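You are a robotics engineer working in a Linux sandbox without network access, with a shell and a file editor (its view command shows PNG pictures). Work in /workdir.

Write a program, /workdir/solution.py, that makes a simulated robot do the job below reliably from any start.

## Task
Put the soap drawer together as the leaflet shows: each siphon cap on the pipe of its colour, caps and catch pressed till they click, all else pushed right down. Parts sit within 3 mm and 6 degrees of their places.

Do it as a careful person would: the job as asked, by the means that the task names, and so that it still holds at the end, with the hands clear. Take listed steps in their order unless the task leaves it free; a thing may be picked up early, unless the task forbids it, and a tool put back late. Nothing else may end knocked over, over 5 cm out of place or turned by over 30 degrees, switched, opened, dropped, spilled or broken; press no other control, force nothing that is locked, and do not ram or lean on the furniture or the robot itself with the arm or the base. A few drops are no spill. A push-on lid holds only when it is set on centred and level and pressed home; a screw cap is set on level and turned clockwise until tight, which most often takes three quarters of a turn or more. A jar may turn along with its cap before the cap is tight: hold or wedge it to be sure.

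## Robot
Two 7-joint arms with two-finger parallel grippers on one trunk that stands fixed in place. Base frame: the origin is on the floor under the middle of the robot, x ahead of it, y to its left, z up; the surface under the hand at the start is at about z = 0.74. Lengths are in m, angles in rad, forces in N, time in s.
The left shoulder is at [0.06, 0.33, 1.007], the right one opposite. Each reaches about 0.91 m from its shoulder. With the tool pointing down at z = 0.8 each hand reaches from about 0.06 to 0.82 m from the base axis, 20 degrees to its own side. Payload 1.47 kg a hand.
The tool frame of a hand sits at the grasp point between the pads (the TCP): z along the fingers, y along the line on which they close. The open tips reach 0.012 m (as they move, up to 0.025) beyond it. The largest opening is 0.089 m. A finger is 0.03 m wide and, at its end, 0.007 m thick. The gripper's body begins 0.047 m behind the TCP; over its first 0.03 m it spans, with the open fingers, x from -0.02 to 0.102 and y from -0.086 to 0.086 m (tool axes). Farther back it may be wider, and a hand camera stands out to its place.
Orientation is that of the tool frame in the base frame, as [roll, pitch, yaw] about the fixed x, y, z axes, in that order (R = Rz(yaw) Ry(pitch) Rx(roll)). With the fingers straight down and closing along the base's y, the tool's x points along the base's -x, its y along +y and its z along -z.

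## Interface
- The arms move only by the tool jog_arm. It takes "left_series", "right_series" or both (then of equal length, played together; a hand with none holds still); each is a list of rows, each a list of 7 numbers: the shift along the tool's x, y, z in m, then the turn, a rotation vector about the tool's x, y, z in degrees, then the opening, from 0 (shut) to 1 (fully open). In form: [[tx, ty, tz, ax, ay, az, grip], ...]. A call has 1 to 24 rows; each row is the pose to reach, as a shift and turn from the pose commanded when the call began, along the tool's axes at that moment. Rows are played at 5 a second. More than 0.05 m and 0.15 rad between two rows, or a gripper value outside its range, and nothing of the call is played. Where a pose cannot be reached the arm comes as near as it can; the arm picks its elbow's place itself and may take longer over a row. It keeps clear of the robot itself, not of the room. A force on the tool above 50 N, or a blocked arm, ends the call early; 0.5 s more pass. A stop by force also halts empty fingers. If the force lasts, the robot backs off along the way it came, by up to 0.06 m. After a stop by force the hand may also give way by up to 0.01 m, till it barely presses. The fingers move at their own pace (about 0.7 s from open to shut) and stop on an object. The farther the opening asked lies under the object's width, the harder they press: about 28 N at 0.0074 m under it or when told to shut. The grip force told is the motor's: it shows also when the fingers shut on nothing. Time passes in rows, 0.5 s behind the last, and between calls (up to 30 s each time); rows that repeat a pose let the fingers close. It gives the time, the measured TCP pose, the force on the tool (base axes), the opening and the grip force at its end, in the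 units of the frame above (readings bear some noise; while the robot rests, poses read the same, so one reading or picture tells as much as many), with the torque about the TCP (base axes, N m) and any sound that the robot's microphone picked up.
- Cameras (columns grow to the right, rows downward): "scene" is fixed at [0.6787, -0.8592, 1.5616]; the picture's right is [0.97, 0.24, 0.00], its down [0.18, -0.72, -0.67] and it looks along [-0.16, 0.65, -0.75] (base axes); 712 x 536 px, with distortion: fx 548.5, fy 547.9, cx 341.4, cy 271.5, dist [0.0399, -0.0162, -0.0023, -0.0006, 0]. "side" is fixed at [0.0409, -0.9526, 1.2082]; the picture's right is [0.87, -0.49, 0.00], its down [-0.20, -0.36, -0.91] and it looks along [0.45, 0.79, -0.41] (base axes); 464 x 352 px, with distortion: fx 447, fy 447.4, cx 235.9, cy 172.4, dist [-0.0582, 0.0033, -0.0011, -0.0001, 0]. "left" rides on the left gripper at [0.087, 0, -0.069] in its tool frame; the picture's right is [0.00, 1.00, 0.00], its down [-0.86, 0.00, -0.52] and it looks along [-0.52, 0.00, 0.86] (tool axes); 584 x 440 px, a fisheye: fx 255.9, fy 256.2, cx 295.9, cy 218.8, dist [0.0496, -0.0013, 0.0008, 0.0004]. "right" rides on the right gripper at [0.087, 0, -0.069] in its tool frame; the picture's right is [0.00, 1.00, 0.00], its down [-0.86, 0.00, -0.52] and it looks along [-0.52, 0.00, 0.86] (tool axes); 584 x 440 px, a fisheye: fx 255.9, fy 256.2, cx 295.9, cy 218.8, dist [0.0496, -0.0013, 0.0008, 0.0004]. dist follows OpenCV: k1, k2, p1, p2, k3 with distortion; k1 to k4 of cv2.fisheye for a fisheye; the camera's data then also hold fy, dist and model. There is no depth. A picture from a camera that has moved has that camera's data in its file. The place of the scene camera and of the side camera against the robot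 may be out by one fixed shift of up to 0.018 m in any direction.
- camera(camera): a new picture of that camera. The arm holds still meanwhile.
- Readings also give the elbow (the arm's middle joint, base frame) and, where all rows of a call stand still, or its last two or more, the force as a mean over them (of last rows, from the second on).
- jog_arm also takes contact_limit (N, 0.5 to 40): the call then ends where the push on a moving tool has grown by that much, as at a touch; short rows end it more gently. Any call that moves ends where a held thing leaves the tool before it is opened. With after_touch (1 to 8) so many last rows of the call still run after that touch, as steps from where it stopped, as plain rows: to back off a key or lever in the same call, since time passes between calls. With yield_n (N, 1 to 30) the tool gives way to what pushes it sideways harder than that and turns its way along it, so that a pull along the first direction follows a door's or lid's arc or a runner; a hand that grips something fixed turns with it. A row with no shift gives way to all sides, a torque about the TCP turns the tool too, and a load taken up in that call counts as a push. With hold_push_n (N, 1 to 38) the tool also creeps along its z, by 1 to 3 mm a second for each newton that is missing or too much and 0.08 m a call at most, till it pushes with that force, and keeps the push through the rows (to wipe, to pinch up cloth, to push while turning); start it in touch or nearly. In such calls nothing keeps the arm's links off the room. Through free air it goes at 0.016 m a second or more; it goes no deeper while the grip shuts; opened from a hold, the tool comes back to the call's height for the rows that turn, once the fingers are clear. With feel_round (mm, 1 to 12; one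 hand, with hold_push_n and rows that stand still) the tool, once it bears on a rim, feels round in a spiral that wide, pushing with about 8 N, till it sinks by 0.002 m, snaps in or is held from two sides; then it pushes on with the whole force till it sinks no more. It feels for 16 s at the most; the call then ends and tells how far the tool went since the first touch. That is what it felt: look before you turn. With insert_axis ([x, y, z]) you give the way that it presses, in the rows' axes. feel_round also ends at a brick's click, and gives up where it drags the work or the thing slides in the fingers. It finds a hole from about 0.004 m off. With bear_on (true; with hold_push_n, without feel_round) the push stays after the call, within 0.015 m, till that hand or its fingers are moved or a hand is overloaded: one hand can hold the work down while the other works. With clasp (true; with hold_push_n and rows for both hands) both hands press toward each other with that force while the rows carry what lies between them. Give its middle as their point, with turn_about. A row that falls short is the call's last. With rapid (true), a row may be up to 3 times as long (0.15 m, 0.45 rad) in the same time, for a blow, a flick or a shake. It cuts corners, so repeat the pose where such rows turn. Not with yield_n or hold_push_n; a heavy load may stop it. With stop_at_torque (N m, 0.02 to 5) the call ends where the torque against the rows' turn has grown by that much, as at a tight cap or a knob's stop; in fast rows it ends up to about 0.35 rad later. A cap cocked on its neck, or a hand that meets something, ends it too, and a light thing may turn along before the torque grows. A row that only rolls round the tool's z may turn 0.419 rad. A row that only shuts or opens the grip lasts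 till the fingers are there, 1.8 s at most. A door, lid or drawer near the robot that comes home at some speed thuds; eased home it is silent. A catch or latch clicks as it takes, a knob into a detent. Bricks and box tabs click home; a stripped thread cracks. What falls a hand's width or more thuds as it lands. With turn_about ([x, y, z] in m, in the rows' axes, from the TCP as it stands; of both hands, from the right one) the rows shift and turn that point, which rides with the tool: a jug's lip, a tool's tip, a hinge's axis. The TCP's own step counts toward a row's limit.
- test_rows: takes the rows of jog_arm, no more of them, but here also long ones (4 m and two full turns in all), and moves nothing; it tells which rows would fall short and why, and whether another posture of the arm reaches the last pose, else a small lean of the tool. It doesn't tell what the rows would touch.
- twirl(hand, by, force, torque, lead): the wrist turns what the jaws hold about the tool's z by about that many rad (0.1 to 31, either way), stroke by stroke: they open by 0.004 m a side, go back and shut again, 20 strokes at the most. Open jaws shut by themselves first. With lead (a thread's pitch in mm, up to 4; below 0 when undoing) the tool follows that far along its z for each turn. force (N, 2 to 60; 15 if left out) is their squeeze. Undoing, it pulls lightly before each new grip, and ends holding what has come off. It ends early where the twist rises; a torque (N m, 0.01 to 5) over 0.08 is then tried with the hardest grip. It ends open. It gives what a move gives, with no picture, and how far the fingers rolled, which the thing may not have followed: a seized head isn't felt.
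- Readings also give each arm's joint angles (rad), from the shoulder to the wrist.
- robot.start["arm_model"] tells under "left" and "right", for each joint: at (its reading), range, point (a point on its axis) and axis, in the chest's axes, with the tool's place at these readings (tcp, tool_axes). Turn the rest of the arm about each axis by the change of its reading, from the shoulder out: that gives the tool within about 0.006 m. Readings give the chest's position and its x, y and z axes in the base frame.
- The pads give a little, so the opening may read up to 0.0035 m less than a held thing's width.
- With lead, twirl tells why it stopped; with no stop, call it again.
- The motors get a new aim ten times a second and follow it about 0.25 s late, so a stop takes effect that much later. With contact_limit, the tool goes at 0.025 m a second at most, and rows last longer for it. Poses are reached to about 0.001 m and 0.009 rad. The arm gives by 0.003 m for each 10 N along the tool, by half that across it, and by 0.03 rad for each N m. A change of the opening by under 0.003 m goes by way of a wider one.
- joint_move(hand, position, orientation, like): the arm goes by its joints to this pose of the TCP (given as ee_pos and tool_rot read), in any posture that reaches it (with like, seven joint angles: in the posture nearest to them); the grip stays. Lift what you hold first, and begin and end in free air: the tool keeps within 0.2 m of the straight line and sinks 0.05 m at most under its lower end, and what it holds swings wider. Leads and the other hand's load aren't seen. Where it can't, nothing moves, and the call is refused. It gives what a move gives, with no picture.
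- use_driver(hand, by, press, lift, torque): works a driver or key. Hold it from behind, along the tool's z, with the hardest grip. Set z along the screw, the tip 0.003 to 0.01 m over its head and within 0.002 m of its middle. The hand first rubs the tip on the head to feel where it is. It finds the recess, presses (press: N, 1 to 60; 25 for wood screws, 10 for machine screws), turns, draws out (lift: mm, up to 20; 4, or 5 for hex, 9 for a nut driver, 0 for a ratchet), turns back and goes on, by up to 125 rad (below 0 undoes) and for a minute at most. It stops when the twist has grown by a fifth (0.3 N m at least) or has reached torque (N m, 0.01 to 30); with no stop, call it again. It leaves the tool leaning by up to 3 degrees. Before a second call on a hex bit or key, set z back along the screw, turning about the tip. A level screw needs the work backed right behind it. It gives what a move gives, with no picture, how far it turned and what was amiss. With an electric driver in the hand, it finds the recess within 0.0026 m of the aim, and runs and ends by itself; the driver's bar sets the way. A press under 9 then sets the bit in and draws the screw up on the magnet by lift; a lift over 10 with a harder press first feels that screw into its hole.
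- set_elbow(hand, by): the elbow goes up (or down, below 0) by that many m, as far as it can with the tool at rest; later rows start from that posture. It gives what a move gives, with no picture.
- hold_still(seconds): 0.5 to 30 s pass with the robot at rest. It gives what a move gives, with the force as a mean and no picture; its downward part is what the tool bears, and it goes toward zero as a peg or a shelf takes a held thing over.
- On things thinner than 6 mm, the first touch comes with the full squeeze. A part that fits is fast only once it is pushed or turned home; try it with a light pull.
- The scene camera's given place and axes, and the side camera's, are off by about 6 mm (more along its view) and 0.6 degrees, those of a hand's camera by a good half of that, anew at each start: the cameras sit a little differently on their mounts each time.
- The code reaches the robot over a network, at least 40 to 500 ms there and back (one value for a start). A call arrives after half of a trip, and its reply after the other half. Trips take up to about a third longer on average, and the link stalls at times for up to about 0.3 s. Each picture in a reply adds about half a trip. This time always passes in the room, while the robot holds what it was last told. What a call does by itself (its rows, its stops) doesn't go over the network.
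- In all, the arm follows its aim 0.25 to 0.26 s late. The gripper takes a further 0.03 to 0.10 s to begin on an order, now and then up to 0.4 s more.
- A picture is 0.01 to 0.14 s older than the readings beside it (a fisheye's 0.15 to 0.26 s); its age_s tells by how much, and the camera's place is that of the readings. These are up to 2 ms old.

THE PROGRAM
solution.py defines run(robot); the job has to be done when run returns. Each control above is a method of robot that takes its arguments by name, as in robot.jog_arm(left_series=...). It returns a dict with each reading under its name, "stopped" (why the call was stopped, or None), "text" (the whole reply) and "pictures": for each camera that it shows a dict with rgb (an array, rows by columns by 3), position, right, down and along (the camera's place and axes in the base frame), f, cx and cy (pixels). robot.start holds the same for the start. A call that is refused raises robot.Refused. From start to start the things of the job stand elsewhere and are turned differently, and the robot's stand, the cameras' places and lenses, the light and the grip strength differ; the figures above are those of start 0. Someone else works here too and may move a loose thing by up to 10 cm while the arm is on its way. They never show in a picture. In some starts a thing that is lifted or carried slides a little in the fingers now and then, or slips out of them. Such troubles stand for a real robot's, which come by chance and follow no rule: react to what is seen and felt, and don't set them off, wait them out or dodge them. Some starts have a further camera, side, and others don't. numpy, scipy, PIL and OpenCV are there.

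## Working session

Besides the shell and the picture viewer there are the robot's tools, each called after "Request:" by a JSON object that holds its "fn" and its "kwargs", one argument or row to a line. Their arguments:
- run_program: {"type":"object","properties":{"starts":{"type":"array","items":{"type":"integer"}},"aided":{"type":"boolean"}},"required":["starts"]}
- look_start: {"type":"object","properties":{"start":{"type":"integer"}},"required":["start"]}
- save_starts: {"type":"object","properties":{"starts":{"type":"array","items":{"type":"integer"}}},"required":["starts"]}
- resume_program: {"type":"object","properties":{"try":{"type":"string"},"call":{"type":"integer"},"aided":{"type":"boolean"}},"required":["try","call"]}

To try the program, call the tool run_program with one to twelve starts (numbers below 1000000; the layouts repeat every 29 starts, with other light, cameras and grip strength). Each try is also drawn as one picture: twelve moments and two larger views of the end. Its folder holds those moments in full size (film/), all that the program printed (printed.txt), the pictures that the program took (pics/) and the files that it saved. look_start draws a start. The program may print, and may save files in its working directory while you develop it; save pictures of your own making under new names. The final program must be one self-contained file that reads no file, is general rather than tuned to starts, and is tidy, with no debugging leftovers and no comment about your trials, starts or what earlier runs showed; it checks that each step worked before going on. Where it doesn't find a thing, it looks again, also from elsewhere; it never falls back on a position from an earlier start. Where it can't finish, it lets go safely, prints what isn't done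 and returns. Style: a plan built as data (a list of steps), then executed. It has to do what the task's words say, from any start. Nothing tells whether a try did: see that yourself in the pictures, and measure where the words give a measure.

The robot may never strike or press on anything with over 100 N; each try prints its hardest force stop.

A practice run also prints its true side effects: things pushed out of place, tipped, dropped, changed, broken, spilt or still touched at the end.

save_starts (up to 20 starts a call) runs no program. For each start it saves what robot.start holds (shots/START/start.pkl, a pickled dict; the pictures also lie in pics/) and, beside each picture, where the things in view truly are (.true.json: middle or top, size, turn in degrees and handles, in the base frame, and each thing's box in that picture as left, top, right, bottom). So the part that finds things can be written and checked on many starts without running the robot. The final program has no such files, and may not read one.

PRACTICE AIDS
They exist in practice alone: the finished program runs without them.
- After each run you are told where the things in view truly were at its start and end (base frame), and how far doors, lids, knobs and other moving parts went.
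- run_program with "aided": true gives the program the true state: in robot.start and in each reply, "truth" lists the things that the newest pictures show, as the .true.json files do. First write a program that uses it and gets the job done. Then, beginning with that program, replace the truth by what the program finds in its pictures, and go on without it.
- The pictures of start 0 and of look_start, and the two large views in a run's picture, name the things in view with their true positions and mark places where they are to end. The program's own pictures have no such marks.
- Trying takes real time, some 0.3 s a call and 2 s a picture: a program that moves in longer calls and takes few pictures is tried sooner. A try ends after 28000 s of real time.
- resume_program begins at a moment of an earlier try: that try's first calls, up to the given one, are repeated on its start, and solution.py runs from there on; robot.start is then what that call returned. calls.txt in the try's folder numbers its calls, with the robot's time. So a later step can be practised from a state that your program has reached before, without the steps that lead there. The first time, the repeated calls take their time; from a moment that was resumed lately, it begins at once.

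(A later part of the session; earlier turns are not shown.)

```bash
cd /workdir && cat src/00_head* src/10_geom* src/20_forms*
```

```text
"""Puts the soap drawer together as its leaflet shows, with two arms and their hand cameras.

Every thing on the table is known by its form. Its place is found by fitting that form to the
hand cameras' pictures; grasps, viewpoints and paths are then chosen by reach and clearance.
"""

import contextlib
import copy
import functools
import itertools
from dataclasses import dataclass

import cv2
import numpy as np
from scipy.ndimage import label, map_coordinates, maximum_filter1d, minimum_filter1d
from scipy.spatial import ConvexHull
from scipy.spatial.transform import Rotation

# ---------------------------------------------------------------- geometry

X, Y, Z = np.eye(3)


def unit(v):
    v = np.asarray(v, float)
    return v / (np.linalg.norm(v, axis=-1, keepdims=True) + 1e-12)


def turn(rotvec):
    return cv2.Rodrigues(np.asarray(rotvec, float))[0]


def turn_of(matrix):
    return Rotation.from_matrix(matrix).as_rotvec()


def pose(position=(0, 0, 0), rotation=None):
    frame = np.eye(4)
    frame[:3, 3] = position
    if rotation is not None:
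        frame[:3, :3] = rotation
    return frame


def inverse(frame):
    back = frame[:3, :3].T
    return pose(-back @ frame[:3, 3], back)


def carry(frame, points):
    return np.asarray(points) @ frame[:3, :3].T + frame[:3, 3]


def shifted(frame, shift):
    return pose(frame[:3, 3] + shift, frame[:3, :3])


def twist(six):
    return pose(six[:3], turn(six[3:]))


def twist_of(frame):
    return np.r_[frame[:3, 3], turn_of(frame[:3, :3])]


def gap(a, b):
    """Distance and angle between two frames."""
    cosine = (np.trace(a[:3, :3].T @ b[:3, :3]) - 1) / 2
    return np.linalg.norm(a[:3, 3] - b[:3, 3]), np.arccos(np.clip(cosine, -1, 1))


def between(a, b, share):
    swing = turn_of(a[:3, :3].T @ b[:3, :3])
    return pose(a[:3, 3] + share * (b[:3, 3] - a[:3, 3]), a[:3, :3] @ turn(share * swing))


def wrapped(angle):
    return (angle + np.pi) % (2 * np.pi) - np.pi


def swing_between(one, other):
    """The shortest turn that takes one direction to another."""
    axis = np.cross(one, other)
    return unit(axis + 1e-9 * np.cross(one, X + 0.1 * Y)) * np.arctan2(np.linalg.norm(axis), one @ other)


def roll_between(a, b):
    """The turn about z that is left once a's z has swung onto b's."""
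    left = (turn(swing_between(a[:3, 2], b[:3, 2])) @ a[:3, :3]).T @ b[:3, :3]
    return np.arctan2(left[1, 0], left[0, 0])


def standing(x, y, z, heading):
    return pose((x, y, z), turn(heading * Z))


class Boxes:
    """A set of oriented boxes, for clearance and lines of sight."""

    def __init__(self, middle, axes, half):
        self.middle, self.axes, self.half = middle, axes, half

    @staticmethod
    def spanning(spans):
        spans = np.asarray(spans, float).reshape(-1, 3, 2)
        return Boxes(spans.mean(2), np.tile(np.eye(3), (len(spans), 1, 1)),
                     np.abs(spans[:, :, 1] - spans[:, :, 0]) / 2)

    @staticmethod
    def joined(sets):
        sets = list(sets) or [Boxes.spanning([])]
        return Boxes(*(np.concatenate([getattr(s, key) for s in sets])
                       for key in ("middle", "axes", "half")))

    def at(self, frame):
        return Boxes(carry(frame, self.middle), frame[:3, :3] @ self.axes, self.half)

    def grown(self, by):
        return Boxes(self.middle, self.axes, self.half + by)

    def lowest(self):
        return (self.middle[:, 2] - (np.abs(self.axes[:, 2]) * self.half).sum(1)).min()

    def clearance(self, other, far=0.03):
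        """Least gap to the other set by separating axes, at most `far`; below 0 they overlap."""
        apart = other.middle[None] - self.middle[:, None]
        mine = np.einsum("aij,aj->ai", np.abs(self.axes), self.half)
        theirs = np.einsum("aij,aj->ai", np.abs(other.axes), other.half)
        a, b = np.nonzero((np.abs(apart) < mine[:, None] + theirs[None] + far).all(2))
        if not len(a):
            return far
        u, v = self.axes[a].transpose(0, 2, 1), other.axes[b].transpose(0, 2, 1)
        crossed = np.cross(u[:, :, None], v[:, None]).reshape(-1, 9, 3)
        lines = unit(np.concatenate([u, v, crossed + 1e-7 * u[:, :1]], 1))
        reach = np.abs(lines @ apart[a, b][:, :, None])
        reach -= np.abs(lines @ self.axes[a]) @ self.half[a][:, :, None]
        reach -= np.abs(lines @ other.axes[b]) @ other.half[b][:, :, None]
        return min(far, reach.max(1).min())

    def hold(self, points):
        """Which points lie in a box."""
        return (np.abs((points - self.middle[:, None]) @ self.axes) < self.half[:, None]).all(2).any(0)

    def hide(self, eye, points):
        """Which points lie behind a box as seen from the eye."""
        start = np.einsum("bi,bij->jb", eye - self.middle, self.axes).astype(np.float32)[..., None]
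        way = (self.axes.transpose(2, 0, 1) @ (points - eye).T).astype(np.float32) + np.float32(1e-12)
        middle, spread = -start / way, self.half.T.astype(np.float32)[..., None] / np.abs(way)
        enter, leave = (middle - spread).max(0), (middle + spread).min(0)
        return ((enter < leave) & (enter > 0) & (enter < 1)).any(0)


class Prism:
    """A convex outline drawn out along one axis (given in mm)."""

    def __init__(self, outline, axis, low, high, colour=None, drawn=True):
        flat = np.asarray(outline, float) / 1000
        if cv2.contourArea((flat * 1000).astype(np.float32), True) < 0:
            flat = flat[::-1]
        along = np.eye(3)[axis]
        ring = flat @ np.roll(np.eye(3), -axis - 1, 0)[:2]
        low, high = sorted((low / 1000, high / 1000))
        sides = unit(np.cross(np.roll(ring, -1, 0) - ring, along))
        self.colour, self.drawn = colour, drawn
        self.corners = np.concatenate([ring + low * along, ring + high * along])
        self.normals = np.concatenate([sides, [-along, along]])
        self.offsets = np.r_[(sides * ring).sum(1), -low, high]
        self.edges = []
        for k, (here, ahead) in enumerate(zip(ring, np.roll(ring, -1, 0))):
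            self.edges += [(here + low * along, ahead + low * along, sides[k], -along),
                           (here + high * along, ahead + high * along, sides[k], along),
                           (here + low * along, here + high * along, sides[k], sides[k - 1])]

    def holds(self, points):
        return (points @ self.normals.T < self.offsets).all(1)

    def filling(self):
        """Points some 3 mm apart all through it."""
        lines = [np.linspace(low, high, 2 * int((high - low) / 0.003) + 3)[1::2]
                 for low, high in zip(self.corners.min(0), self.corners.max(0))]
        points = np.stack(np.meshgrid(*lines), -1).reshape(-1, 3)
        return points[self.holds(points)]

    def hides(self, eye, points):
        room = self.offsets - self.normals @ eye
        closing = (points - eye) @ self.normals.T
        closing[np.abs(closing) < 1e-12] = 1e-12
        crossing = room / closing
        enter = np.where(closing < 0, crossing, 0).max(1)
        return enter < np.where(closing > 0, crossing, 1).min(1).clip(max=1)


def block(x, y, z, **more):
    return Prism([(x[0], y[0]), (x[1], y[0]), (x[1], y[1]), (x[0], y[1])], 2, *z, **more)


def rounded(x, y, radius, steps=3):
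    """The outline of a rectangle with round corners."""
    centres = [(x[1] - radius, y[1] - radius), (x[0] + radius, y[1] - radius),
               (x[0] + radius, y[0] + radius), (x[1] - radius, y[0] + radius)]
    return [(cx + radius * np.cos(a), cy + radius * np.sin(a))
            for k, (cx, cy) in enumerate(centres)
            for a in (k + np.arange(steps + 1) / steps) * np.pi / 2]


def drum(centre, radius, z, **more):
    angles = np.arange(24) * np.pi / 12
    return Prism(np.add(centre, radius * np.c_[np.cos(angles), np.sin(angles)]), 2, *z, **more)


def plate(length, height, chamfer):
    """The outline of an upright plate whose lower corners are cut off."""
    return [(-length / 2, height), (-length / 2, chamfer), (chamfer - length / 2, 0),
            (length / 2 - chamfer, 0), (length / 2, chamfer), (length / 2, height)]


@dataclass
class Mark:
    """Tells the face that looks one way from its opposite: some points of it (mm) are darker than some plain ones."""
    facing: np.ndarray
    dark: list
    plain: list
    weight: float


class Shape:
    """A thing's form: its prisms, points along its outer edges, and boxes round the prisms."""

    def __init__(self, colour, prisms, spacing=3.0, mark=None):
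        self.colour, self.prisms, self.mark = colour, prisms, mark
        self.corners = np.concatenate([p.corners for p in prisms])
        self.boxes = Boxes.spanning([np.c_[p.corners.min(0), p.corners.max(0)] for p in prisms])
        self.middle = (self.corners.min(0) + self.corners.max(0)) / 2
        size = np.ptp(self.corners, axis=0)
        self.lengthwise = np.eye(3)[size.argmax()] * (size.max() > 2.5 * np.median(size))
        rows, colours = [], []
        for prism in (p for p in prisms if p.drawn):
            for start, end, one, other in prism.edges:
                count = max(1, round(np.linalg.norm(end - start) * 1000 / spacing))
                for share in (np.arange(count) + 0.5) / count:
                    rows.append((start + share * (end - start), unit(end - start), one, other))
                    colours.append(prism.colour or colour)
        points, tangents, ones, others = np.array(rows).transpose(1, 0, 2)
        free = np.ones(len(points), bool)
        outward, sideways = unit(ones + others), unit(ones - others)
        for step in (outward, sideways, -sideways):
            for prism in prisms:
                free &= ~prism.holds(points + 2e-4 * step + 2e-5 * outward)
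        self.points, self.tangents = points[free], tangents[free]
        self.ones, self.others, self.outward = ones[free], others[free], outward[free]
        self.colours = np.array(colours)[free]
        self.sharp = (self.ones * self.others).sum(1) < 0.5
        self.filling = np.concatenate([prism.filling() for prism in prisms])

    def footings(self):
        """The outward normals of the planes on which it can rest without help."""
        planes, centre = np.unique(ConvexHull(self.corners).equations.round(6), axis=0), self.filling.mean(0)
        feet = centre - (planes[:, :3] @ centre + planes[:, 3])[:, None] * planes[:, :3]
        return planes[(feet @ planes[:, :3].T + planes[:, 3]).max(1) < 1e-5, :3]

    def footed(self, rotation):
        """The turn nearest to the given one in which it rests without help."""
        down = self.footings[(self.footings @ rotation[2]).argmin()]
        return turn(swing_between(rotation @ down, -Z)) @ rotation

    def edges_from(self, eye):
        """The edge points in sight from the eye, and which of them lie on an outline."""
        sight = eye - self.points
        one, other = (self.ones * sight).sum(1) > 0, (self.others * sight).sum(1) > 0
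        outline = one != other
        seen = np.nonzero(outline | (one & other & self.sharp))[0]
        probes = self.points[seen] + 4e-4 * self.outward[seen]
        hidden = np.zeros(len(seen), bool)
        for prism in self.prisms:
            hidden |= prism.hides(eye, probes)
        return seen[~hidden], outline[seen[~hidden]]

# ---------------------------------------------------------------- the things (sizes in mm)

TABLE = 0.74
TABLE_TINT = np.array([0.86, 1.0, 1.07])
WORK_AREA = ((0.2, 1.06), (-0.72, 0.66))
HUES = {"red": (359, 10, 0.55), "orange": (21, 11, 0.5), "yellow": (48, 14, 0.5), "green": (112, 30, 0.24),
        "teal": (168, 14, 0.22), "blue": (221, 13, 0.42), "purple": (277, 25, 0.4)}


def span(half, middle=0.0):
    return middle - half, middle + half


def collar(x, y, z, wall):
    """Four walls round the opening x by y."""
    wide, long = (x[0] - wall[0], x[1] + wall[0]), (y[0] - wall[1], y[1] + wall[1])
    return [block((wide[0], x[0]), long, z), block((x[1], wide[1]), long, z),
            block(wide, (long[0], y[0]), z), block(wide, (y[1], long[1]), z)]


@dataclass(frozen=True)
class Pinch:
    """Two faces that the pads can take: their axis and distance, points midway between them, and how far
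    past such a point the finger tips may go. With no width it is a spot to press with the shut fingers."""
    axis: int
    width: float
    points: tuple
    depths: tuple = (0,)


@dataclass(eq=False)
class Kind:
    """A thing's form and pinches, how many turns about its upright are alike, the axes about which half a turn
    leaves it looking much the same, and whether it stands."""
    name: str
    shape: Shape
    pinches: tuple = ()
    fold: int = 1
    half_turns: tuple = ()
    stands: bool = True

    def alike(self, frame):
        return [frame @ standing(0, 0, 0, 2 * np.pi * k / self.fold) for k in range(self.fold)]

    def difference(self, frame, goal):
        """How far the thing in a frame is beside a goal, how far above it, and by how much it is turned."""
        off, angle = carry(frame - goal, self.shape.middle), min(gap(same, goal)[1] for same in self.alike(frame))
        if self.fold > 2:
            angle = np.linalg.norm(swing_between(frame[:3, 2], goal[:3, 2]))
        return np.linalg.norm(off[:2]), off[2], angle


def press_spots(*points):
    return Pinch(0, 0, points), Pinch(1, 0, points)


def cap(colour):
    return Kind(f"{colour} cap", Shape(colour, [drum((0, 0), 10, (0, 27.7)), drum((0, 0), 12, (27.7, 31.6))], 2),
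                (Pinch(0, 24, ((0, 0, 29.6),), (12, 8)), Pinch(0, 20, ((0, 0, 8),), (6,)),
                 Pinch(0, 0, ((0, 0, 31.6),))), fold=12)


def short_plate(name, colour, length, height):
    top, aside = height - 9, length / 2 - 10
    return Kind(name, Shape(colour, [Prism(plate(length, height, 4), 0, -1.5, 1.5)], 2),
                (Pinch(0, 3, ((0, 0, top), (0, 8, top), (0, aside, top), (0, aside, 9)), (8, 4)),
                 Pinch(2, height, ((0, 0, height / 2), (0, aside - 4, height / 2)), (6, 0.5)),
                 Pinch(1, length, ((0, 0, 12),), (6, 0.5)), *press_spots((0, 0, height))),
                fold=2, half_turns=(X,), stands=False)


SHELL = Kind("shell", Shape("white", [
    *collar(span(75.1), span(102.1), (0, 52), (2.8, 2.8)), block(span(83.8), (-104.9, -102.1), (0, 52)),
    *collar(span(8.5, 41), (110, 117.3), (14, 40), (6.3, 3.7)), block(span(14.8, 41), (105, 107), (14, 40)),
    *collar(span(23.5, -36), span(30.5, -40), (3, 11), (3, 3)),
    block((78, 82.1), (-85, 105), (27, 31)), block((-82.1, -78), (-85, 105), (27, 31)),
    drum((41, -28), 10.5, (3, 12), colour="blue"), drum((41, -28), 5.7, (3, 31.4)),
    drum((41, 60), 10.5, (3, 12), colour="yellow"), drum((41, 60), 5.7, (3, 31.4)),
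    block(span(77.5), span(104.5), (0, 3.5), drawn=False),
    block(span(6, 5), (96, 102), (3, 51), drawn=False), block(span(6, 5), (-102, -96), (3, 51), drawn=False),
    block((69, 75), span(6), (3, 51), drawn=False), block((-75, -69), span(6, 45.3), (3, 51), drawn=False)]),
    (Pinch(0, 3, tuple((x, y, 45) for y in (20, -25, -60, 75) for x in (-76.5, 76.5)), (8,)),
     Pinch(1, 3, tuple((x, y, 45) for x in (-20, -40, 35) for y in (-103.5, 103.5)), (8,))))
RACK = Kind("rack", Shape("white", [
    block(span(85), span(125), (0, 8)), *collar(span(8.6, -34), span(3.6, 80), (8, 24), (5.4, 5.9)),
    *(block(span(2.5, x), span(12, y), (8, 24)) for x in (50.5, 60.5) for y in (-72, 72)),
    *(block(span(20, -34), span(2.5, y), (8, 24)) for y in (-90, -80, -10, 0))]))
BLUE_CAP, YELLOW_CAP = cap("blue"), cap("yellow")
DIVIDER = Kind("long grey divider", Shape("white", [
    Prism(plate(202, 48, 4), 0, -1.5, 1.5),
    *(block((1.5, 7.5), span(1.5, y), (0, 47)) for y in (-3.5, 3.5)),
    *(block((-7.5, -1.5), span(1.5, y), (0, 47)) for y in (41.8, 48.8))], 2),
    (Pinch(0, 3, tuple((0, y, 39) for y in (22.6, -24, -45, 70)), (9, 5)),
     Pinch(2, 48, tuple((0, y, 24) for y in sorted(range(-80, 81, 20), key=abs)), (9, 6, 4.5, 3, 2)),
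     Pinch(1, 10, tuple((x, y, z) for z in (24, 12, 36) for x, y in ((4.5, 0), (-4.5, 45.3))), (2.5,)),
     *press_spots((0, 22, 48), (0, -22, 48))), half_turns=(X, Y, Z), stands=False)
ORANGE = short_plate("orange divider", "orange", 67.7, 47.8)
GREEN = short_plate("green gate", "green", 77.7, 43.8)
SIEVE = Kind("black sieve", Shape("black", [
    block(span(38), span(21.5), (7.8, 11)), block(span(15.2), span(2.3), (11, 40)),
    block((34.5, 38), span(21.5), (0, 8)), block((-38, -34.5), span(21.5), (0, 8))], 2),
    (Pinch(1, 4.6, ((0, 0, 32),), (11, 6)), Pinch(0, 30.4, ((0, 0, 30),), (11,)),
     Pinch(1, 43, ((0, 0, 9.5), (24, 0, 9.5)), (6,)), Pinch(0, 76, ((0, 0, 6),), (4,)), *press_spots((0, 0, 40))), fold=2)
CUP_MOUTH = Mark(Z, [(x, y, 35.7) for x in (-14, 0, 14) for y in (-20, 0, 20)],
                 [(s * x, s * y, 35.7) for s in (-1, 1) for x, y in ((21.6, -15), (21.6, 15), (-10, 28.5), (10, 28.5))], 0.2)
CUP = Kind("purple cup", Shape("purple", [Prism(rounded(span(22.7), span(29.6), 3.6), 2, 0, 35.7)], 2, CUP_MOUTH),
           (Pinch(1, 60, ((0, 0, 29), (0, 0, 18), (0, 0, 7)), (10,)),
            Pinch(0, 46, ((0, 0, 29), (0, 0, 18), (0, 0, 7)), (10,)),
            *press_spots((20, 0, 35.7), (0, 27, 35.7))), fold=2)
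COVER = Kind("teal cover", Shape("teal", [
    Prism(rounded(span(37.1), span(51.1), 3.4), 2, 12, 14.9), drum((0, -18), 18, (14.9, 29)),
    block((30, 32.7), span(45.2), (0, 12)), block((-32.7, -30), span(45.2), (0, 12))], 2),
    (Pinch(1, 36, ((0, -18, 24),), (7, 4)), Pinch(0, 36, ((0, -18, 24),), (7, 4)),
     Pinch(0, 74, ((0, 0, 13.5), (0, 30, 13.5)), (7,)), *press_spots((0, -3, 29))), half_turns=(Z,))
CATCH = Kind("red catch", Shape("red", [
    block(span(14), span(7), (16, 27.6)), block(span(8.1), span(2.7), (0, 16))], 1.5),
    (Pinch(0, 28, ((0, 0, 22), (0, 9.5, 22), (0, -9.5, 22), (0, 13, 22), (0, -13, 22)), (4, 1)),
     Pinch(1, 14.5, ((0, 0, 22), (8, 0, 22)), (5, 2)), Pinch(1, 5.5, ((0, 0, 5), (0, 0, -5)), (5,)),
     *press_spots((0, 3, 27.6), (0, 11, 27.6))), fold=2)
PANEL = Kind("white front panel", Shape("white", [
    Prism(rounded(span(6), (0, 68), 2.5), 0, -90.6, 90.6), block(span(47), (-10.5, -6), (30, 34), drawn=False),
    block((79.3, 90.5), (6, 13.5), (0, 56.5)), block((-90.5, -79.3), (6, 13.5), (0, 56.5))],
    mark=Mark(-Y, [(x, -6, 18) for x in (-30, 0, 30)], [(-60, -6, 18), (60, -6, 18)], 0.4)),
    (Pinch(1, 12, tuple((x, 0, 61) for x in (0, -25, 25)), (7, 5)),
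     Pinch(2, 68, tuple((x, 0, 34) for x in (0, -30, 30, -60, 60)), (6, 3)), *press_spots((0, 0, 68))),
    half_turns=(X, Y, Z))
```

```bash
cd /workdir && cat src/30_fit* src/40_find*
```

```text
# ---------------------------------------------------------------- fitting forms to pictures

BEARINGS = np.arange(16, dtype=np.float32) * np.pi / 8
COMPASS = np.c_[np.cos(BEARINGS), np.sin(BEARINGS)]


def ramp(value, low, high):
    return np.clip((value - low) / (high - low), 0, 1)


def likeness(colour, rgb):
    """How much each pixel (float, 0 to 1) looks like the named colour, from 0 to 1."""
    hsv = cv2.cvtColor(rgb.reshape(-1, 1, 3), cv2.COLOR_RGB2HSV).reshape(rgb.shape)
    hue, saturation, value = hsv[..., 0], hsv[..., 1], hsv[..., 2]

    def near(middle, width):
        return ramp(width - np.abs((hue - middle + 180) % 360 - 180), -4, 4)

    if colour in HUES:
        middle, width, least = HUES[colour]
        return near(middle, width) * ramp(saturation, least - 0.08, least + 0.08) * ramp(value, 0.03, 0.07)
    bluish = ramp((rgb[..., 2] - rgb[..., 0]) / (value + 0.03), -0.02, 0.08)
    if colour == "table":
        return bluish * near(200, 35) * (1 - ramp(saturation, 0.5, 0.62))
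    if colour == "black":
        return (1 - bluish) * (1 - ramp(value, 0.25, 0.75)) * (1 - ramp(saturation * value, 0.1, 0.16))
    if colour == "jet black":
        return (1 - bluish) * (1 - ramp(value, 0.1, 0.3)) * (1 - ramp(saturation * value, 0.06, 0.1))
    return (1 - bluish) * ramp(value, 0.16, 0.3) * (1 - ramp(saturation, 0.42, 0.56))


def plane_grid(area, height, pitch):
    """Points a pitch apart on a level plane, x by y."""
    x, y = np.meshgrid(*(np.arange(low, high, pitch) for low, high in area), indexing="ij")
    return np.dstack([x, y, np.full_like(x, height)]).astype(np.float32)


def camera_frame(picture):
    axes = np.c_[picture["right"], picture["down"], picture["along"]]
    return pose(picture["position"], Rotation.from_matrix(axes).as_matrix())


class Lens:
    """How a hand camera really sits, as a twist from its given place, how well that is known, and its cast."""

    def __init__(self):
        self.twist, self.cast = np.zeros(6), np.ones(3)
        self.weight = np.diag(1 / np.array([0.0025, 0.0025, 0.005, 0.005, 0.005, 0.005]) ** 2)


class View:
    """One fisheye picture with the place of its camera and whatever of the robot blocks it."""

    def __init__(self, picture, lens, blockers):
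        self.rgb = cv2.GaussianBlur(picture["rgb"].astype(np.float32) / 255, (0, 0), 0.6)
        self.given = camera_frame(picture)
        self.focal = float(picture["f"]), float(picture["fy"])
        self.centre = float(picture["cx"]), float(picture["cy"])
        self.bend = [float(k) for k in picture["dist"][3::-1]] + [1.0]
        self.lens, self.blockers = lens, blockers
        self.balance()
        self.tint = functools.lru_cache(None)(lambda colour: likeness(colour, self.rgb).astype(np.float32))

    def balance(self):
        """Takes out the picture's colour cast, going by the table top."""
        pixels, shown = self.cover(plane_grid(WORK_AREA, TABLE, 0.008))
        colours = self.sample(pixels)[shown]
        blueness = (colours[:, 2] - colours[:, 0]) / (colours.max(1) + 0.05)
        table = (blueness > 0.03) & (blueness < 0.5) & (colours[:, 1] > 0.15) & (colours[:, 1] < 0.7)
        if table.sum() > 300:
            colour = np.median(colours[table], 0)
            self.lens.cast = np.clip(np.log(colour[1] * TABLE_TINT) / np.log(colour), 0.88, 1.12)
        self.rgb = self.rgb ** self.lens.cast.astype(np.float32)

    @property
    def frame(self):
        return self.given @ twist(self.lens.twist)

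    def loosened(self, steady):
        """The same view with a lens of its own, which may shift by the arm's play; the steady lens hardly may."""
        view, play = copy.copy(self), 0.0003 if self.lens is steady else 0.001
        view.lens = copy.copy(self.lens)
        view.lens.weight = np.diag(1 / np.repeat([play, 3 * play], 3) ** 2)
        return view

    def veiled(self, boxes):
        """The same view with whatever lies in or behind the boxes left out."""
        view = copy.copy(self)
        view.blockers = Boxes.joined([self.blockers, boxes])
        return view

    def bent(self, angle):
        return functools.reduce(lambda total, k: total * angle * angle + k, self.bend) * angle

    def image_of(self, local):
        x, y, z = np.moveaxis(local, -1, 0)
        side = np.sqrt(x * x + y * y) + 1e-12
        scale = self.bent(np.arctan2(side, z)) / side
        return np.stack([x * scale * self.focal[0] + self.centre[0], y * scale * self.focal[1] + self.centre[1]], -1)

    def rays(self, pixels):
        flat, angles = (pixels - self.centre) / self.focal, np.linspace(0, 1.5, 150)
        angle = np.interp(np.linalg.norm(flat, axis=1), self.bent(angles), angles)
        return np.c_[unit(flat) * np.sin(angle)[:, None], np.cos(angle)] @ self.frame[:3, :3].T

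    def pixels(self, points):
        return self.image_of(carry(inverse(self.frame), points))

    def shows(self, pixels):
        """Which pixels lie in the picture and in the lens's circle."""
        rows, columns = self.rgb.shape[:2]
        right, down = pixels[..., 0] - columns / 2, pixels[..., 1] - rows / 2
        return (np.abs(down) < rows / 2 - 5) & (right * right + down * down < (columns / 2) ** 2)

    def cover(self, grid, *blockers):
        """The pixels that show a fine grid, and which of its points are in the picture and not hidden."""
        coarse = grid[2::4, 2::4]
        hidden = Boxes.joined([self.blockers, *blockers]).hide(self.frame[:3, 3], coarse.reshape(-1, 3))
        hidden = cv2.resize(hidden.reshape(coarse.shape[:2]).astype(np.float32), grid.shape[1::-1])
        pixels = self.image_of(cv2.transform(grid, inverse(self.frame)[:3]))
        return pixels, self.shows(pixels) & (hidden < 0.4)

    def sample(self, pixels, image=None):
        pixels = pixels.astype(np.float32)
        return cv2.remap(self.rgb if image is None else image, pixels[..., 0], pixels[..., 1],
                         cv2.INTER_LINEAR, borderMode=cv2.BORDER_REPLICATE)


@dataclass
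class Edges:
    """Edge points of a form and where a picture shows them."""
    view: View
    points: np.ndarray
    normals: np.ndarray
    found: np.ndarray
    trust: np.ndarray
    length: np.ndarray
    outline: np.ndarray
    index: np.ndarray


def is_shaded(shape, frame, blockers):
    """Whether a thing is black and walled in: nothing glares on it there, but the shadows round it are dark too."""
    middle = carry(frame, shape.middle)
    return shape.colour == "black" and blockers.hide(middle, middle + 0.3 * COMPASS @ [X, Y]).all()


def find_edges(view, shape, frame, blockers, reach):
    """Looks up to `reach` pixels across each edge in sight for the step in colour that belongs to it."""
    eye = view.frame[:3, 3]
    index, outline = shape.edges_from(carry(inverse(frame), eye))
    points = carry(frame, shape.points[index])
    here = view.pixels(points)
    keep = view.shows(here) & ~Boxes.joined([view.blockers, blockers]).hide(eye, points)
    index, outline, points, here = index[keep], outline[keep], points[keep], here[keep]
    if len(index) < 3:
        return None
    along = view.pixels(points + 1e-4 * shape.tangents[index] @ frame[:3, :3].T) - here
    length = np.linalg.norm(along, axis=1) * 1e4 * np.linalg.norm(points - eye, axis=1) / view.focal[0]
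    along = unit(along)
    normals = along[:, ::-1] * [1, -1]
    outward = view.pixels(points + 1e-4 * shape.outward[index] @ frame[:3, :3].T) - here
    normals *= np.where((normals * outward).sum(1) < 0, -1, 1)[:, None]
    steps = np.arange(-np.ceil(2 * reach) - 5, np.ceil(2 * reach) + 6) / 2
    line = here[:, None] + steps[:, None] * normals[:, None]
    strips = [view.sample(line + side * along[:, None]) for side in (-1.0, 0.0, 1.0)]
    profile = sum(strips) / 3
    change = np.linalg.norm(profile[:, 2:] - profile[:, :-2], axis=2)[:, 2:-2]
    own = np.zeros(profile.shape[:2])
    for colour in set(shape.colours[index]):
        rows = shape.colours[index] == colour
        own[rows] = likeness("jet black" if is_shaded(shape, frame, blockers) else colour, profile[rows])
    inner = maximum_filter1d(own, 4, origin=1)[:, :-6]
    outer = minimum_filter1d(own, 4, origin=-2)[:, 6:]
    level = profile.max(2)
    strength = np.minimum(change / (0.25 + (level[:, :-6] + level[:, 6:]) / 2), 0.5)
    crosswise = np.linalg.norm(strips[0] - strips[2], axis=2)[:, 3:-3] / 2
    fitting = np.where(outline[:, None], inner * (1 - 0.75 * outer), 0.25 * inner * outer)
    merit = np.sqrt(strength) * fitting * ramp(change - crosswise, 0, 0.02) * ramp(strength, 0.012, 0.04)
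    peak = (change[:, 1:-1] >= change[:, :-2]) & (change[:, 1:-1] > change[:, 2:])
    offsets = steps[4:-4]
    best = (merit[:, 1:-1] * peak * np.exp(-(offsets / reach) ** 2)).argmax(1)
    rows = np.arange(len(best))
    light = profile[rows[:, None], best[:, None] + np.arange(9)] ** 2.2
    rise = light[:, -1] - light[:, 0]
    passed = ((light - light[:, :1]) * rise[:, None]).sum(2) / ((rise * rise).sum(1)[:, None] + 1e-9)
    offset = offsets[best] + np.clip(2.25 - passed.clip(0, 1).sum(1) / 2, -1, 1)
    trust = np.minimum(merit[rows, best + 1] * peak[rows, best] / 0.4, 1)
    return Edges(view, shape.points[index], normals, here + offset[:, None] * normals, trust,
                 ramp(length, 0.15, 0.5), outline, index)


def misfit(edges, frame):
    """The edges' errors in pixels, and their slopes by a twist of the thing and of the camera."""
    view = edges.view
    to_camera = inverse(view.frame) @ frame
    local = carry(to_camera, edges.points)
    here = view.image_of(local)
    slope = np.stack([((view.image_of(local + 1e-5 * axis) - here) * edges.normals).sum(1)
                      for axis in np.eye(3)], 1) / 1e-5
    own = slope @ to_camera[:3, :3]
    return (((here - edges.found) * edges.normals).sum(1),
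            np.c_[own, np.cross(edges.points, own)], -np.c_[slope, np.cross(local, slope)])


@dataclass
class Fit:
    """A form being fitted. `weight` ties its frame to `prior`, as a twist in its own axes."""
    shape: Shape
    frame: np.ndarray
    weight: np.ndarray
    blockers: Boxes
    prior: np.ndarray = None
    score: float = 0.0
    one_sided: float = 0.0
    views: list = None


NEAR, FAR, WIDE = (3, 2, 1.5), (8, 5, 3, 2, 1.5), (14, 10, 7, 5, 3, 2, 1.5)


def leeway(frame, axes, shift, swing):
    """The weight for a frame that may shift along and swing about the given axes by so much."""
    own = frame[:3, :3].T @ axes
    weight = np.zeros((6, 6))
    weight[:3, :3] = own @ np.diag(1 / np.square(shift)) @ own.T
    weight[3:, 3:] = own @ np.diag(1 / np.square(swing)) @ own.T
    return weight


def doubt_of_side(fit, views):
    """How much it counts against a fit that the pictures do not show the form's mark on its side."""
    mark, middle, votes = fit.shape.mark, fit.shape.middle, 0.0
    if mark is None:
        return 0.0
    marked, dark = np.array(mark.dark + mark.plain) / 1000, np.arange(len(mark.dark + mark.plain)) < len(mark.dark)
    opposite = marked - 2 * np.outer((marked - middle) @ mark.facing, mark.facing)
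    for view in views:
        eye = view.frame[:3, 3]
        front = unit(carry(inverse(fit.frame), eye) - middle) @ mark.facing
        points = carry(fit.frame, marked if front > 0 else opposite)
        pixels = view.pixels(points)
        shown = view.shows(pixels) & ~Boxes.joined([view.blockers, fit.blockers]).hide(eye, points)
        if abs(front) > 0.3 and shown[dark].any() and shown[~dark].any():
            light = view.sample(pixels[None])[0].mean(1)
            plain = ramp(np.median(light[shown & dark]) / (light[shown & ~dark].mean() + 0.01), 0.7, 0.9)
            votes += np.sign(front) * (2 * plain - 1)
    return mark.weight * np.clip(votes, 0, 1)


def body_pixels(fit, view, count=120):
    """The pixels at which a view shows some points from all over a form's body."""
    filling = fit.shape.filling
    points = carry(fit.frame, filling[np.random.default_rng(0).integers(len(filling), size=count)])
    pixels = view.pixels(points)
    return pixels[view.shows(pixels) & ~Boxes.joined([view.blockers, fit.blockers]).hide(view.frame[:3, 3], points)]


def doubt_of_cover(fit, views):
    """How much it counts against a fit that a white thing would show bare table, or a black one too little black."""
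    def share(colour):
        spots = [(view, body_pixels(fit, view)) for view in views]
        return np.concatenate([[0]] + [view.sample(at[None], view.tint(colour))[0] for view, at in spots if len(at)]).mean()

    if fit.shape.colour == "black":
        return 0.5 * ramp(share("jet black"), *((0.75, 0.5) if is_shaded(fit.shape, fit.frame, fit.blockers) else (0.25, 0.1)))
    return 0.5 * ramp(share("table"), 0.06, 0.25) if fit.shape.colour == "white" else 0.0


def rate(fit, views, sets):
    """Takes down how much of a form's edges the pictures show, and how far these lie all on one side of it."""
    hits, count, bias = 1e-6, 8.0, 0.0
    for edges in sets:
        worth = np.where(edges.outline, 1.0, 0.3) * edges.length + 1e-9
        shown = ramp(edges.trust, 0.07, 0.3) * np.exp(-(misfit(edges, fit.frame)[0] / 0.9) ** 2)
        hits, count = hits + worth @ shown, count + worth.sum()
        bias += np.linalg.norm(worth * (shown - np.average(shown, weights=worth)) @ edges.normals)
    fit.score = hits / count * (1 - doubt_of_side(fit, views)) * (1 - doubt_of_cover(fit, views))
    fit.views, fit.one_sided = views, bias / hits


def adjust(fits, views, reaches, calibrate=False):
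    """Moves the forms, and if asked the cameras, till the forms' edges lie on those in the pictures."""
    lenses = list(dict.fromkeys(view.lens for view in views)) if calibrate else []
    former = [lens.twist.copy() for lens in lenses]
    spans = [np.arange(6 * k, 6 * k + 6) for k in range(len(fits) + len(lenses))]
    for fit in fits:
        fit.prior = fit.frame.copy() if fit.prior is None else fit.prior
    for reach in reaches:
        sets = [(k, edges) for k, fit in enumerate(fits) for view in views
                if (edges := find_edges(view, fit.shape, fit.frame, fit.blockers, reach))]
        for width in (reach / 2, reach / 3, reach / 4):
            weight, pull = np.zeros((6 * len(spans),) * 2), np.zeros(6 * len(spans))
            priors = [(fit.weight, twist_of(inverse(fit.prior) @ fit.frame)) for fit in fits]
            priors += [(lens.weight, lens.twist - old) for lens, old in zip(lenses, former)]
            for span, (tie, off) in zip(spans, priors):
                weight[np.ix_(span, span)] += tie
                pull[span] += tie @ off
            for k, edges in sets:
                error, slopes, camera = misfit(edges, fits[k].frame)
                span = spans[k]
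                if calibrate:
                    slopes = np.c_[slopes, camera]
                    span = np.r_[span, spans[len(fits) + lenses.index(edges.view.lens)]]
                share = edges.trust * edges.length / (1 + (error / width) ** 2) ** 2
< truncated lines 307-358 >
...shape.edges_from(carry(inverse(frame), eye)) for eye in eyes)])
    index = np.sort(index[np.abs(shape.tangents[index] @ frame[2, :3]) < 0.85])
    index = index[np.linspace(0, len(index) - 1, min(count, len(index))).astype(int)]
    across = np.cross(shape.tangents[index] @ frame[:3, :3].T, Z)
    across *= np.sign((across * (shape.outward[index] @ frame[:3, :3].T)).sum(1))[:, None]
    return carry(frame, shape.points[index]), np.arctan2(across[:, 1], across[:, 0])


def resting(shape, rotation):
    """The frame, so turned, in which a form just touches the table, with its middle over the origin."""
    return pose(np.r_[-(rotation @ shape.middle)[:2], TABLE - (shape.corners @ rotation[2]).min()], rotation)


def rests_of(kind, slender=2.2):
    """A thing upright, and the other ways in which it may rest: no higher than `slender` times its least width."""
    frames, ups = [], []
    for rotation in (turn(np.pi / 2 * axis) for axis in (0 * Y, Y, -Y, X, -X, 2 * Y)):
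        size = np.ptp(kind.shape.corners @ rotation.T, axis=0)
        if not frames or size[2] < slender * size[:2].min() and all(rotation[2] @ up < 0.9 for up in ups):
            ups += [same[2, :3] for same in kind.alike(pose(rotation=rotation))]
            frames.append(resting(kind.shape, kind.shape.footed(rotation)))
    return frames


def leanings_of(kind):
    """The ways in which a long, flat thing may lie propped on others."""
    along = kind.shape.lengthwise
    return [resting(kind.shape, turn(pitch * np.cross(along, Z)) @ turn(roll * along))
            for pitch in (0, 0.08, 0.16, 0.25, 0.35) for roll in np.arange(-4, 4) * np.pi / 8 if along.any()]


def sweep(kind, rests, views, spots, blockers, count):
    """The likeliest frames of a thing that rests in one of these ways with its middle near one of the spots."""
    shape, pitch, maps, found = kind.shape, 0.003, {}, []
    rim = int(np.linalg.norm(shape.corners - shape.middle, axis=1).max() / pitch) + 2
    low, high = spots.min(0)[:2], spots.max(0)[:2]
    grid = plane_grid(np.c_[low - rim * pitch, high + (rim + 1) * pitch], TABLE, pitch)
    rows, columns = np.array(grid.shape[:2]) - 2 * rim
    allowed = np.zeros((rows, columns), np.uint8)
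    allowed[tuple(((spots[:, :2] - low) / pitch).astype(int).T)] = 1
    allowed = cv2.dilate(allowed, None)
    for rest in rests:
        points, bearings = level_outline(shape, rest)
        heights = np.rint((points[:, 2] - TABLE) / 0.006).astype(int)
        for height in set(heights) - set(maps):
            maps[height] = edge_maps(views, shape.colour, grid + np.float32(0.006 * height * Z), blockers)
        radius = np.linalg.norm(points[:, :2], axis=1).max()
        headings = np.arange(0, 2 * np.pi / (kind.fold if rest[2, 2] > 0.9 else 1), min(0.3, 2 * pitch / radius))
        merits = np.zeros((len(headings), rows, columns), np.float32)
        sides = np.rint(bearings * 2 / np.pi + 0.01).astype(int) % 4
        for merit, heading in zip(merits, headings):
            cells = rim + np.rint((points @ turn(heading * Z).T)[:, :2] / pitch).astype(int)
            layers = np.rint((bearings + heading) * 8 / np.pi).astype(int) % 16
            sums = np.zeros((4, rows, columns), np.float32)
            for side, height, layer, (row, column) in zip(sides, heights, layers, cells):
                sums[side] += maps[height][layer, row:row + rows, column:column + columns]
            merit += allowed * np.sqrt(sums).sum(0) ** 2 / len(points)
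        near, peaks = max(4, int(0.25 * radius / pitch)), []
        for _ in range(4 * count):
            k, row, column = np.unravel_index(merits.argmax(), merits.shape)
            frame = standing(*grid[row + rim, column + rim, :2], 0, headings[k]) @ rest
            if merits[k, row, column] > 0.03 and shape.boxes.at(frame).clearance(blockers, 0.0) > -0.009:
                peaks.append((merits[k, row, column], frame))
            alike = np.abs(wrapped(headings - headings[k])) < 0.5
            merits[alike, max(0, row - near):row + near + 1, max(0, column - near):column + near + 1] = 0
        found += peaks[:count]
    return [frame for merit, frame in found if merit > 0.4 * max(merit for merit, _ in found)]


def clouds(colour, views, spots, blockers):
    """The largest clouds of points over the spots at which the views agree on a colour."""
    grid = plane_grid(np.c_[spots.min(0) - 0.03, spots.max(0) + 0.03][:2], TABLE, 0.004)
    layers = np.array([grid + np.float32(height * Z) for height in np.arange(0.002, 0.08, 0.005)])
    hits, seen = np.zeros((2, *layers.shape[:3]), np.float32)
    for view, k in itertools.product(views, range(len(layers))):
        pixels, shown = view.cover(layers[k], blockers)
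        hits[k] += shown * view.sample(pixels, view.tint(colour))
        seen[k] += shown
    labels, _ = label(hits > np.maximum(1.3, 0.6 * seen), np.ones((3, 3, 3)))
    sizes = np.bincount(labels.ravel())[1:]
    return [layers[labels == k + 1] for k in np.argsort(-sizes)[:2] if sizes[k] > max(10, 0.1 * sizes.max())]


def touching_planes(shape, colour, view, cloud):
    """Planes through the camera (outward normal, offset) all round the patch of colour that shows a cloud."""
    eye, size = view.frame[:3, 3], np.linalg.norm(np.ptp(shape.corners, axis=0))
    patches, _ = label(view.tint(colour) > 0.5)
    own = map_coordinates(patches, view.pixels(cloud).T[::-1], order=0)
    rays = view.rays(np.argwhere(np.isin(patches, own[own > 0]))[:, ::-1])
    sight = cloud.mean(0) - eye
    spots = rays * np.linalg.norm(sight)
    rays = rays[(np.linalg.norm(spots - sight, axis=1) < 0.65 * size) & ~view.blockers.grown(0.002).hide(eye, eye + spots)]
    if len(rays) < 20:
        return np.zeros((0, 4))
    axes = turn(swing_between(Z, unit(sight)))
    local = rays @ axes
    normals = unit(np.c_[COMPASS, -(local[:, :2] / local[:, 2:] @ COMPASS.T).max(0)]) @ axes.T
    return np.c_[normals, normals @ eye]


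def tumbles(kind, colour, views, cloud, count=8):
    """The likeliest frames, turned any way, in which a thing fills the patches of colour that show a cloud."""
    shape, chance = kind.shape, np.random.default_rng(0)
    planes = np.concatenate([touching_planes(shape, colour, view, cloud) for view in views])
    if len(planes) <= len(BEARINGS):
        return []
    normals, offsets = np.r_[planes[:, :3], [-Z]], np.r_[planes[:, 3], -TABLE]
    corners = (shape.corners - shape.middle).astype(np.float32)

    def rated(rotations):
        wanted = offsets - ((normals @ rotations).astype(np.float32) @ corners.T).max(2)
        weight = np.ones_like(wanted)
        for _ in range(5):
            weighted = normals.T * weight[:, None]
            middles = np.linalg.solve(weighted @ normals, weighted @ wanted[..., None])[..., 0]
            beyond = (middles @ normals.T - wanted) / 0.002
            beyond[:, -1] = 3 * beyond[:, -1].clip(0)
            share = np.where(beyond[:, :-1] > 0, 0.4, 1.0)
            weight = np.c_[share / (1 + beyond[:, :-1] ** 2), 9 * (beyond[:, -1] > 0)]
        return (share * np.log1p(beyond[:, :-1] ** 2)).sum(1) + beyond[:, -1] ** 2, middles

    rotations, frames = Rotation.from_quat(chance.normal(size=(3000, 4))).as_matrix(), []
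    costs, _ = rated(rotations)
    for _ in range(count):
        first = best = rotations[costs.argmin()]
        for spread in (0.15, 0.1, 0.06, 0.03):
            near = best @ Rotation.from_rotvec(np.r_[[0 * Z], spread * chance.normal(size=(40, 3))]).as_matrix()
            near_costs, middles = rated(near)
            best, middle = near[near_costs.argmin()], middles[near_costs.argmin()]
        frames.append(pose(middle - best @ shape.middle, best))
        for same in kind.alike(pose(rotation=first)) + kind.alike(pose(rotation=best)):
            costs[(rotations * same[:3, :3]).sum((1, 2)) > 1 + 2 * np.cos(0.6)] = np.inf
    return frames


def best_views(views, point, count):
    """The nearest views that show the point."""
    def rank(view):
        shown = view.shows(view.pixels(point)) and not view.blockers.hide(view.frame[:3, 3], point[None])[0]
        return np.linalg.norm(view.frame[:3, 3] - point) + (not shown)
    return sorted(views, key=rank)[:count]


def set_firmly(shape, frame, blockers):
    """The frame set square on the table, if the thing nearly stands so or has nothing else to lean on; or None."""
    middle = carry(frame, shape.middle)
    firm = shifted(resting(shape, shape.footed(frame[:3, :3])), middle * [1, 1, 0])
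    alone = shape.boxes.at(frame).clearance(blockers, 0.004) >= 0.004
    tolerance = (0.2, 0.006) if alone else (0.1, 0.002) if frame[2, 2] > 0.9 else (0, 0)
    return firm if (np.abs([gap(firm, frame)[1], carry(firm, shape.middle)[2] - middle[2]]) < tolerance).all() else None


def settled(kind, frame, blockers):
    """A fit that starts from the frame; a thing that does not rest firmly on the table is free to lean."""
    firm = set_firmly(kind.shape, frame, blockers)
    frame, rise, lean = (frame, 0.003, 0.06) if firm is None else (firm, 0.0002, 0.001)
    return Fit(kind.shape, frame, leeway(frame, np.eye(3), (0.02, 0.02, rise), (lean, lean, 0.5)), blockers)


def right_way_round(kind, fit):
    """The fit or, where the pictures favour that, one of its half turns; all are judged at the very same place."""
    about = pose(kind.shape.middle * Z)
    turns = [np.eye(4)] + [about @ pose(rotation=turn(np.pi * axis)) @ inverse(about) for axis in kind.half_turns]
    rivals = [Fit(fit.shape, fit.frame @ half, 1e12 * np.eye(6), fit.blockers) for half in turns]
    for rival in rivals:
        adjust([rival], fit.views, NEAR[-1:])
    best = max(rivals, key=lambda rival: rival.score + 0.015 * (rival is rivals[0]))
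    return fit if best is rivals[0] else best


def belief(fit):
    """A fit's score, less where the thing would be mostly hidden, sunk in others, afloat, unsteady or awry,
    or where it is white and its edges may be those of something else."""
    shape, frame = fit.shape, fit.frame
    corners, filling = carry(frame, shape.corners), carry(frame, shape.filling)
    free, lowest, centre = shape.boxes.at(frame).clearance(fit.blockers), corners[:, 2].min(), filling.mean(0)
    footing = ((corners - centre)[corners[:, 2] < lowest + 0.005, :2] @ COMPASS.T).max(0).min()
    topples = free > 0.004 and set_firmly(shape, frame, fit.blockers) is None
    feet = filling[fit.blockers.hold(filling - 0.008 * Z) & ~fit.blockers.hold(filling)] - centre
    afloat = lowest > TABLE + 0.014 and (feet[:, :2] @ COMPASS.T).max(0, initial=-1).min() < -0.008
    awry = 0.0 if frame[2, 2] > 0.9 else 0.08 if footing > 0.25 * (centre[2] - lowest) else 0.18
    shown = max(len(body_pixels(fit, view, 100)) for view in fit.views) / 100
    alongside = (fit.blockers.grown(0.008).hold(filling) & (filling[:, 2] > TABLE + 0.016)).mean()
    borrowed = max(ramp(alongside, 0.35, 0.6), ramp(fit.one_sided, 0.4, 0.7)) if shape.colour == "white" else 0.0
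    grave = max(ramp(max(-free, TABLE + 0.003 - lowest), 0.005, 0.009), ramp(shown, 0.4, 0.15), borrowed, afloat)
    return fit.score * (1 - max(0.5 * grave, 0.3 * topples, awry))


def identify(kind, rests, views, floors, blockers):
    """The best fit of a thing that rests on one of the floors, each a set of level spots, or has tumbled; or None."""
    shape = kind.shape

    def fitted(frame):
        near, fit = best_views(views, carry(frame, shape.middle), 4), settled(kind, frame, blockers)
        adjust([fit], near, (6, 4, 2.5, 1.5))
        fit = max(fit, right_way_round(kind, fit), key=belief)
        astray = np.linalg.norm((np.concatenate(floors) - carry(fit.frame, shape.middle))[:, :2], axis=1).min()
        fit.score = belief(fit) * (1 - 0.5 * ramp(astray, 0.004, 0.008))
        return fit

    fits = [fitted(frame) for spots in floors if len(spots) for frame in sweep(
        kind, [shifted(rest, Z * (spots[0, 2] - TABLE)) for rest in rests], views, spots, blockers, 3)]
    colour = "jet black" if shape.colour == "black" else shape.colour
    for cloud in clouds(colour, views, np.concatenate(floors), blockers) if colour != "white" else ():
        fits += map(fitted, tumbles(kind, colour, best_views(views, cloud.mean(0), 4), cloud))
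    if fits and shape.lengthwise.any():
        best = max(fits, key=lambda fit: fit.score).frame
        fits += [fitted(best @ pose(0.015 * k * shape.lengthwise)) for k in range(-4, 5)]
    return max(fits, key=lambda fit: fit.score, default=None)


def opened(mask, size):
    return cv2.morphologyEx(mask, cv2.MORPH_OPEN, np.ones((size, size), np.uint8))


class Ground:
    """The table top on a grid of 5 mm: how far it extends, and what stands along its back."""

    def __init__(self, views):
        self.grid = plane_grid(WORK_AREA, TABLE, 0.005)
        covers = [view.cover(self.grid) for view in views]
        votes = sum(shown * (view.sample(pixels, view.tint("table")) - 0.3)
                    for view, (pixels, shown) in zip(views, covers))
        bare = (votes > 0.2).astype(np.uint8)
        _, labels, stats, _ = cv2.connectedComponentsWithStats(opened(bare, 5))
        largest = (labels == 1 + stats[1:, cv2.CC_STAT_AREA].argmax()).astype(np.uint8)
        corners = cv2.boxPoints(cv2.minAreaRect(cv2.findNonZero(largest)))
        top = cv2.fillConvexPoly(np.zeros_like(largest), np.rint(corners).astype(np.int32), 1)
        _, labels = cv2.connectedComponents(opened(top * (1 - bare) * (self.grid[..., 0] > 0.72), 8))
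        behind = np.cumsum(np.isin(labels, labels[top.any(1)][-10:]) & (labels > 0), 0) > 0
        self.inland = cv2.distanceTransform(top * ~behind, cv2.DIST_L2, 5) * 0.005
        (_, back), (first, _) = WORK_AREA
        strips = [(first + 0.005 * k, 0.005 * behind[:, k:k + 6].sum(0).max()) for k in range(0, len(behind[0]), 6)]
        self.back_row = Boxes.spanning([[(back - max(depth, 0.06), back + 0.2), (y - 0.005, y + 0.03),
                                         (TABLE - 0.01, TABLE + 0.27)] for y, depth in strips])

    def margin(self, points):
        """How far the points lie from the table's edges and from its back row."""
        cells = np.rint((points[..., :2] - self.grid[0, 0, :2]) / 0.005).astype(int)
        return self.inland[tuple(np.moveaxis(cells.clip(0, np.array(self.inland.shape) - 1), -1, 0))]

    def floors(self, at, point, within, long):
        """Spots near a point where a thing may lie: on the table, on the rack, in the shell or, if long, across it."""
        spots = self.grid[self.inland > 0.012]
        spots = spots[np.linalg.norm((spots - point)[:, :2], axis=1) < within]
        floors = []
        for kind, half, levels in ((RACK, (0.085, 0.125), [0.008]), (SHELL, (0.075, 0.102), [0.004] + [0.052] * long)):
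            if kind in at:
                over = (np.abs(carry(inverse(at[kind]), spots)[:, :2]) < half).all(1)
                floors += [spots[over] + level * Z for level in levels]
                spots = spots[~over]
        return [spots] + floors
```

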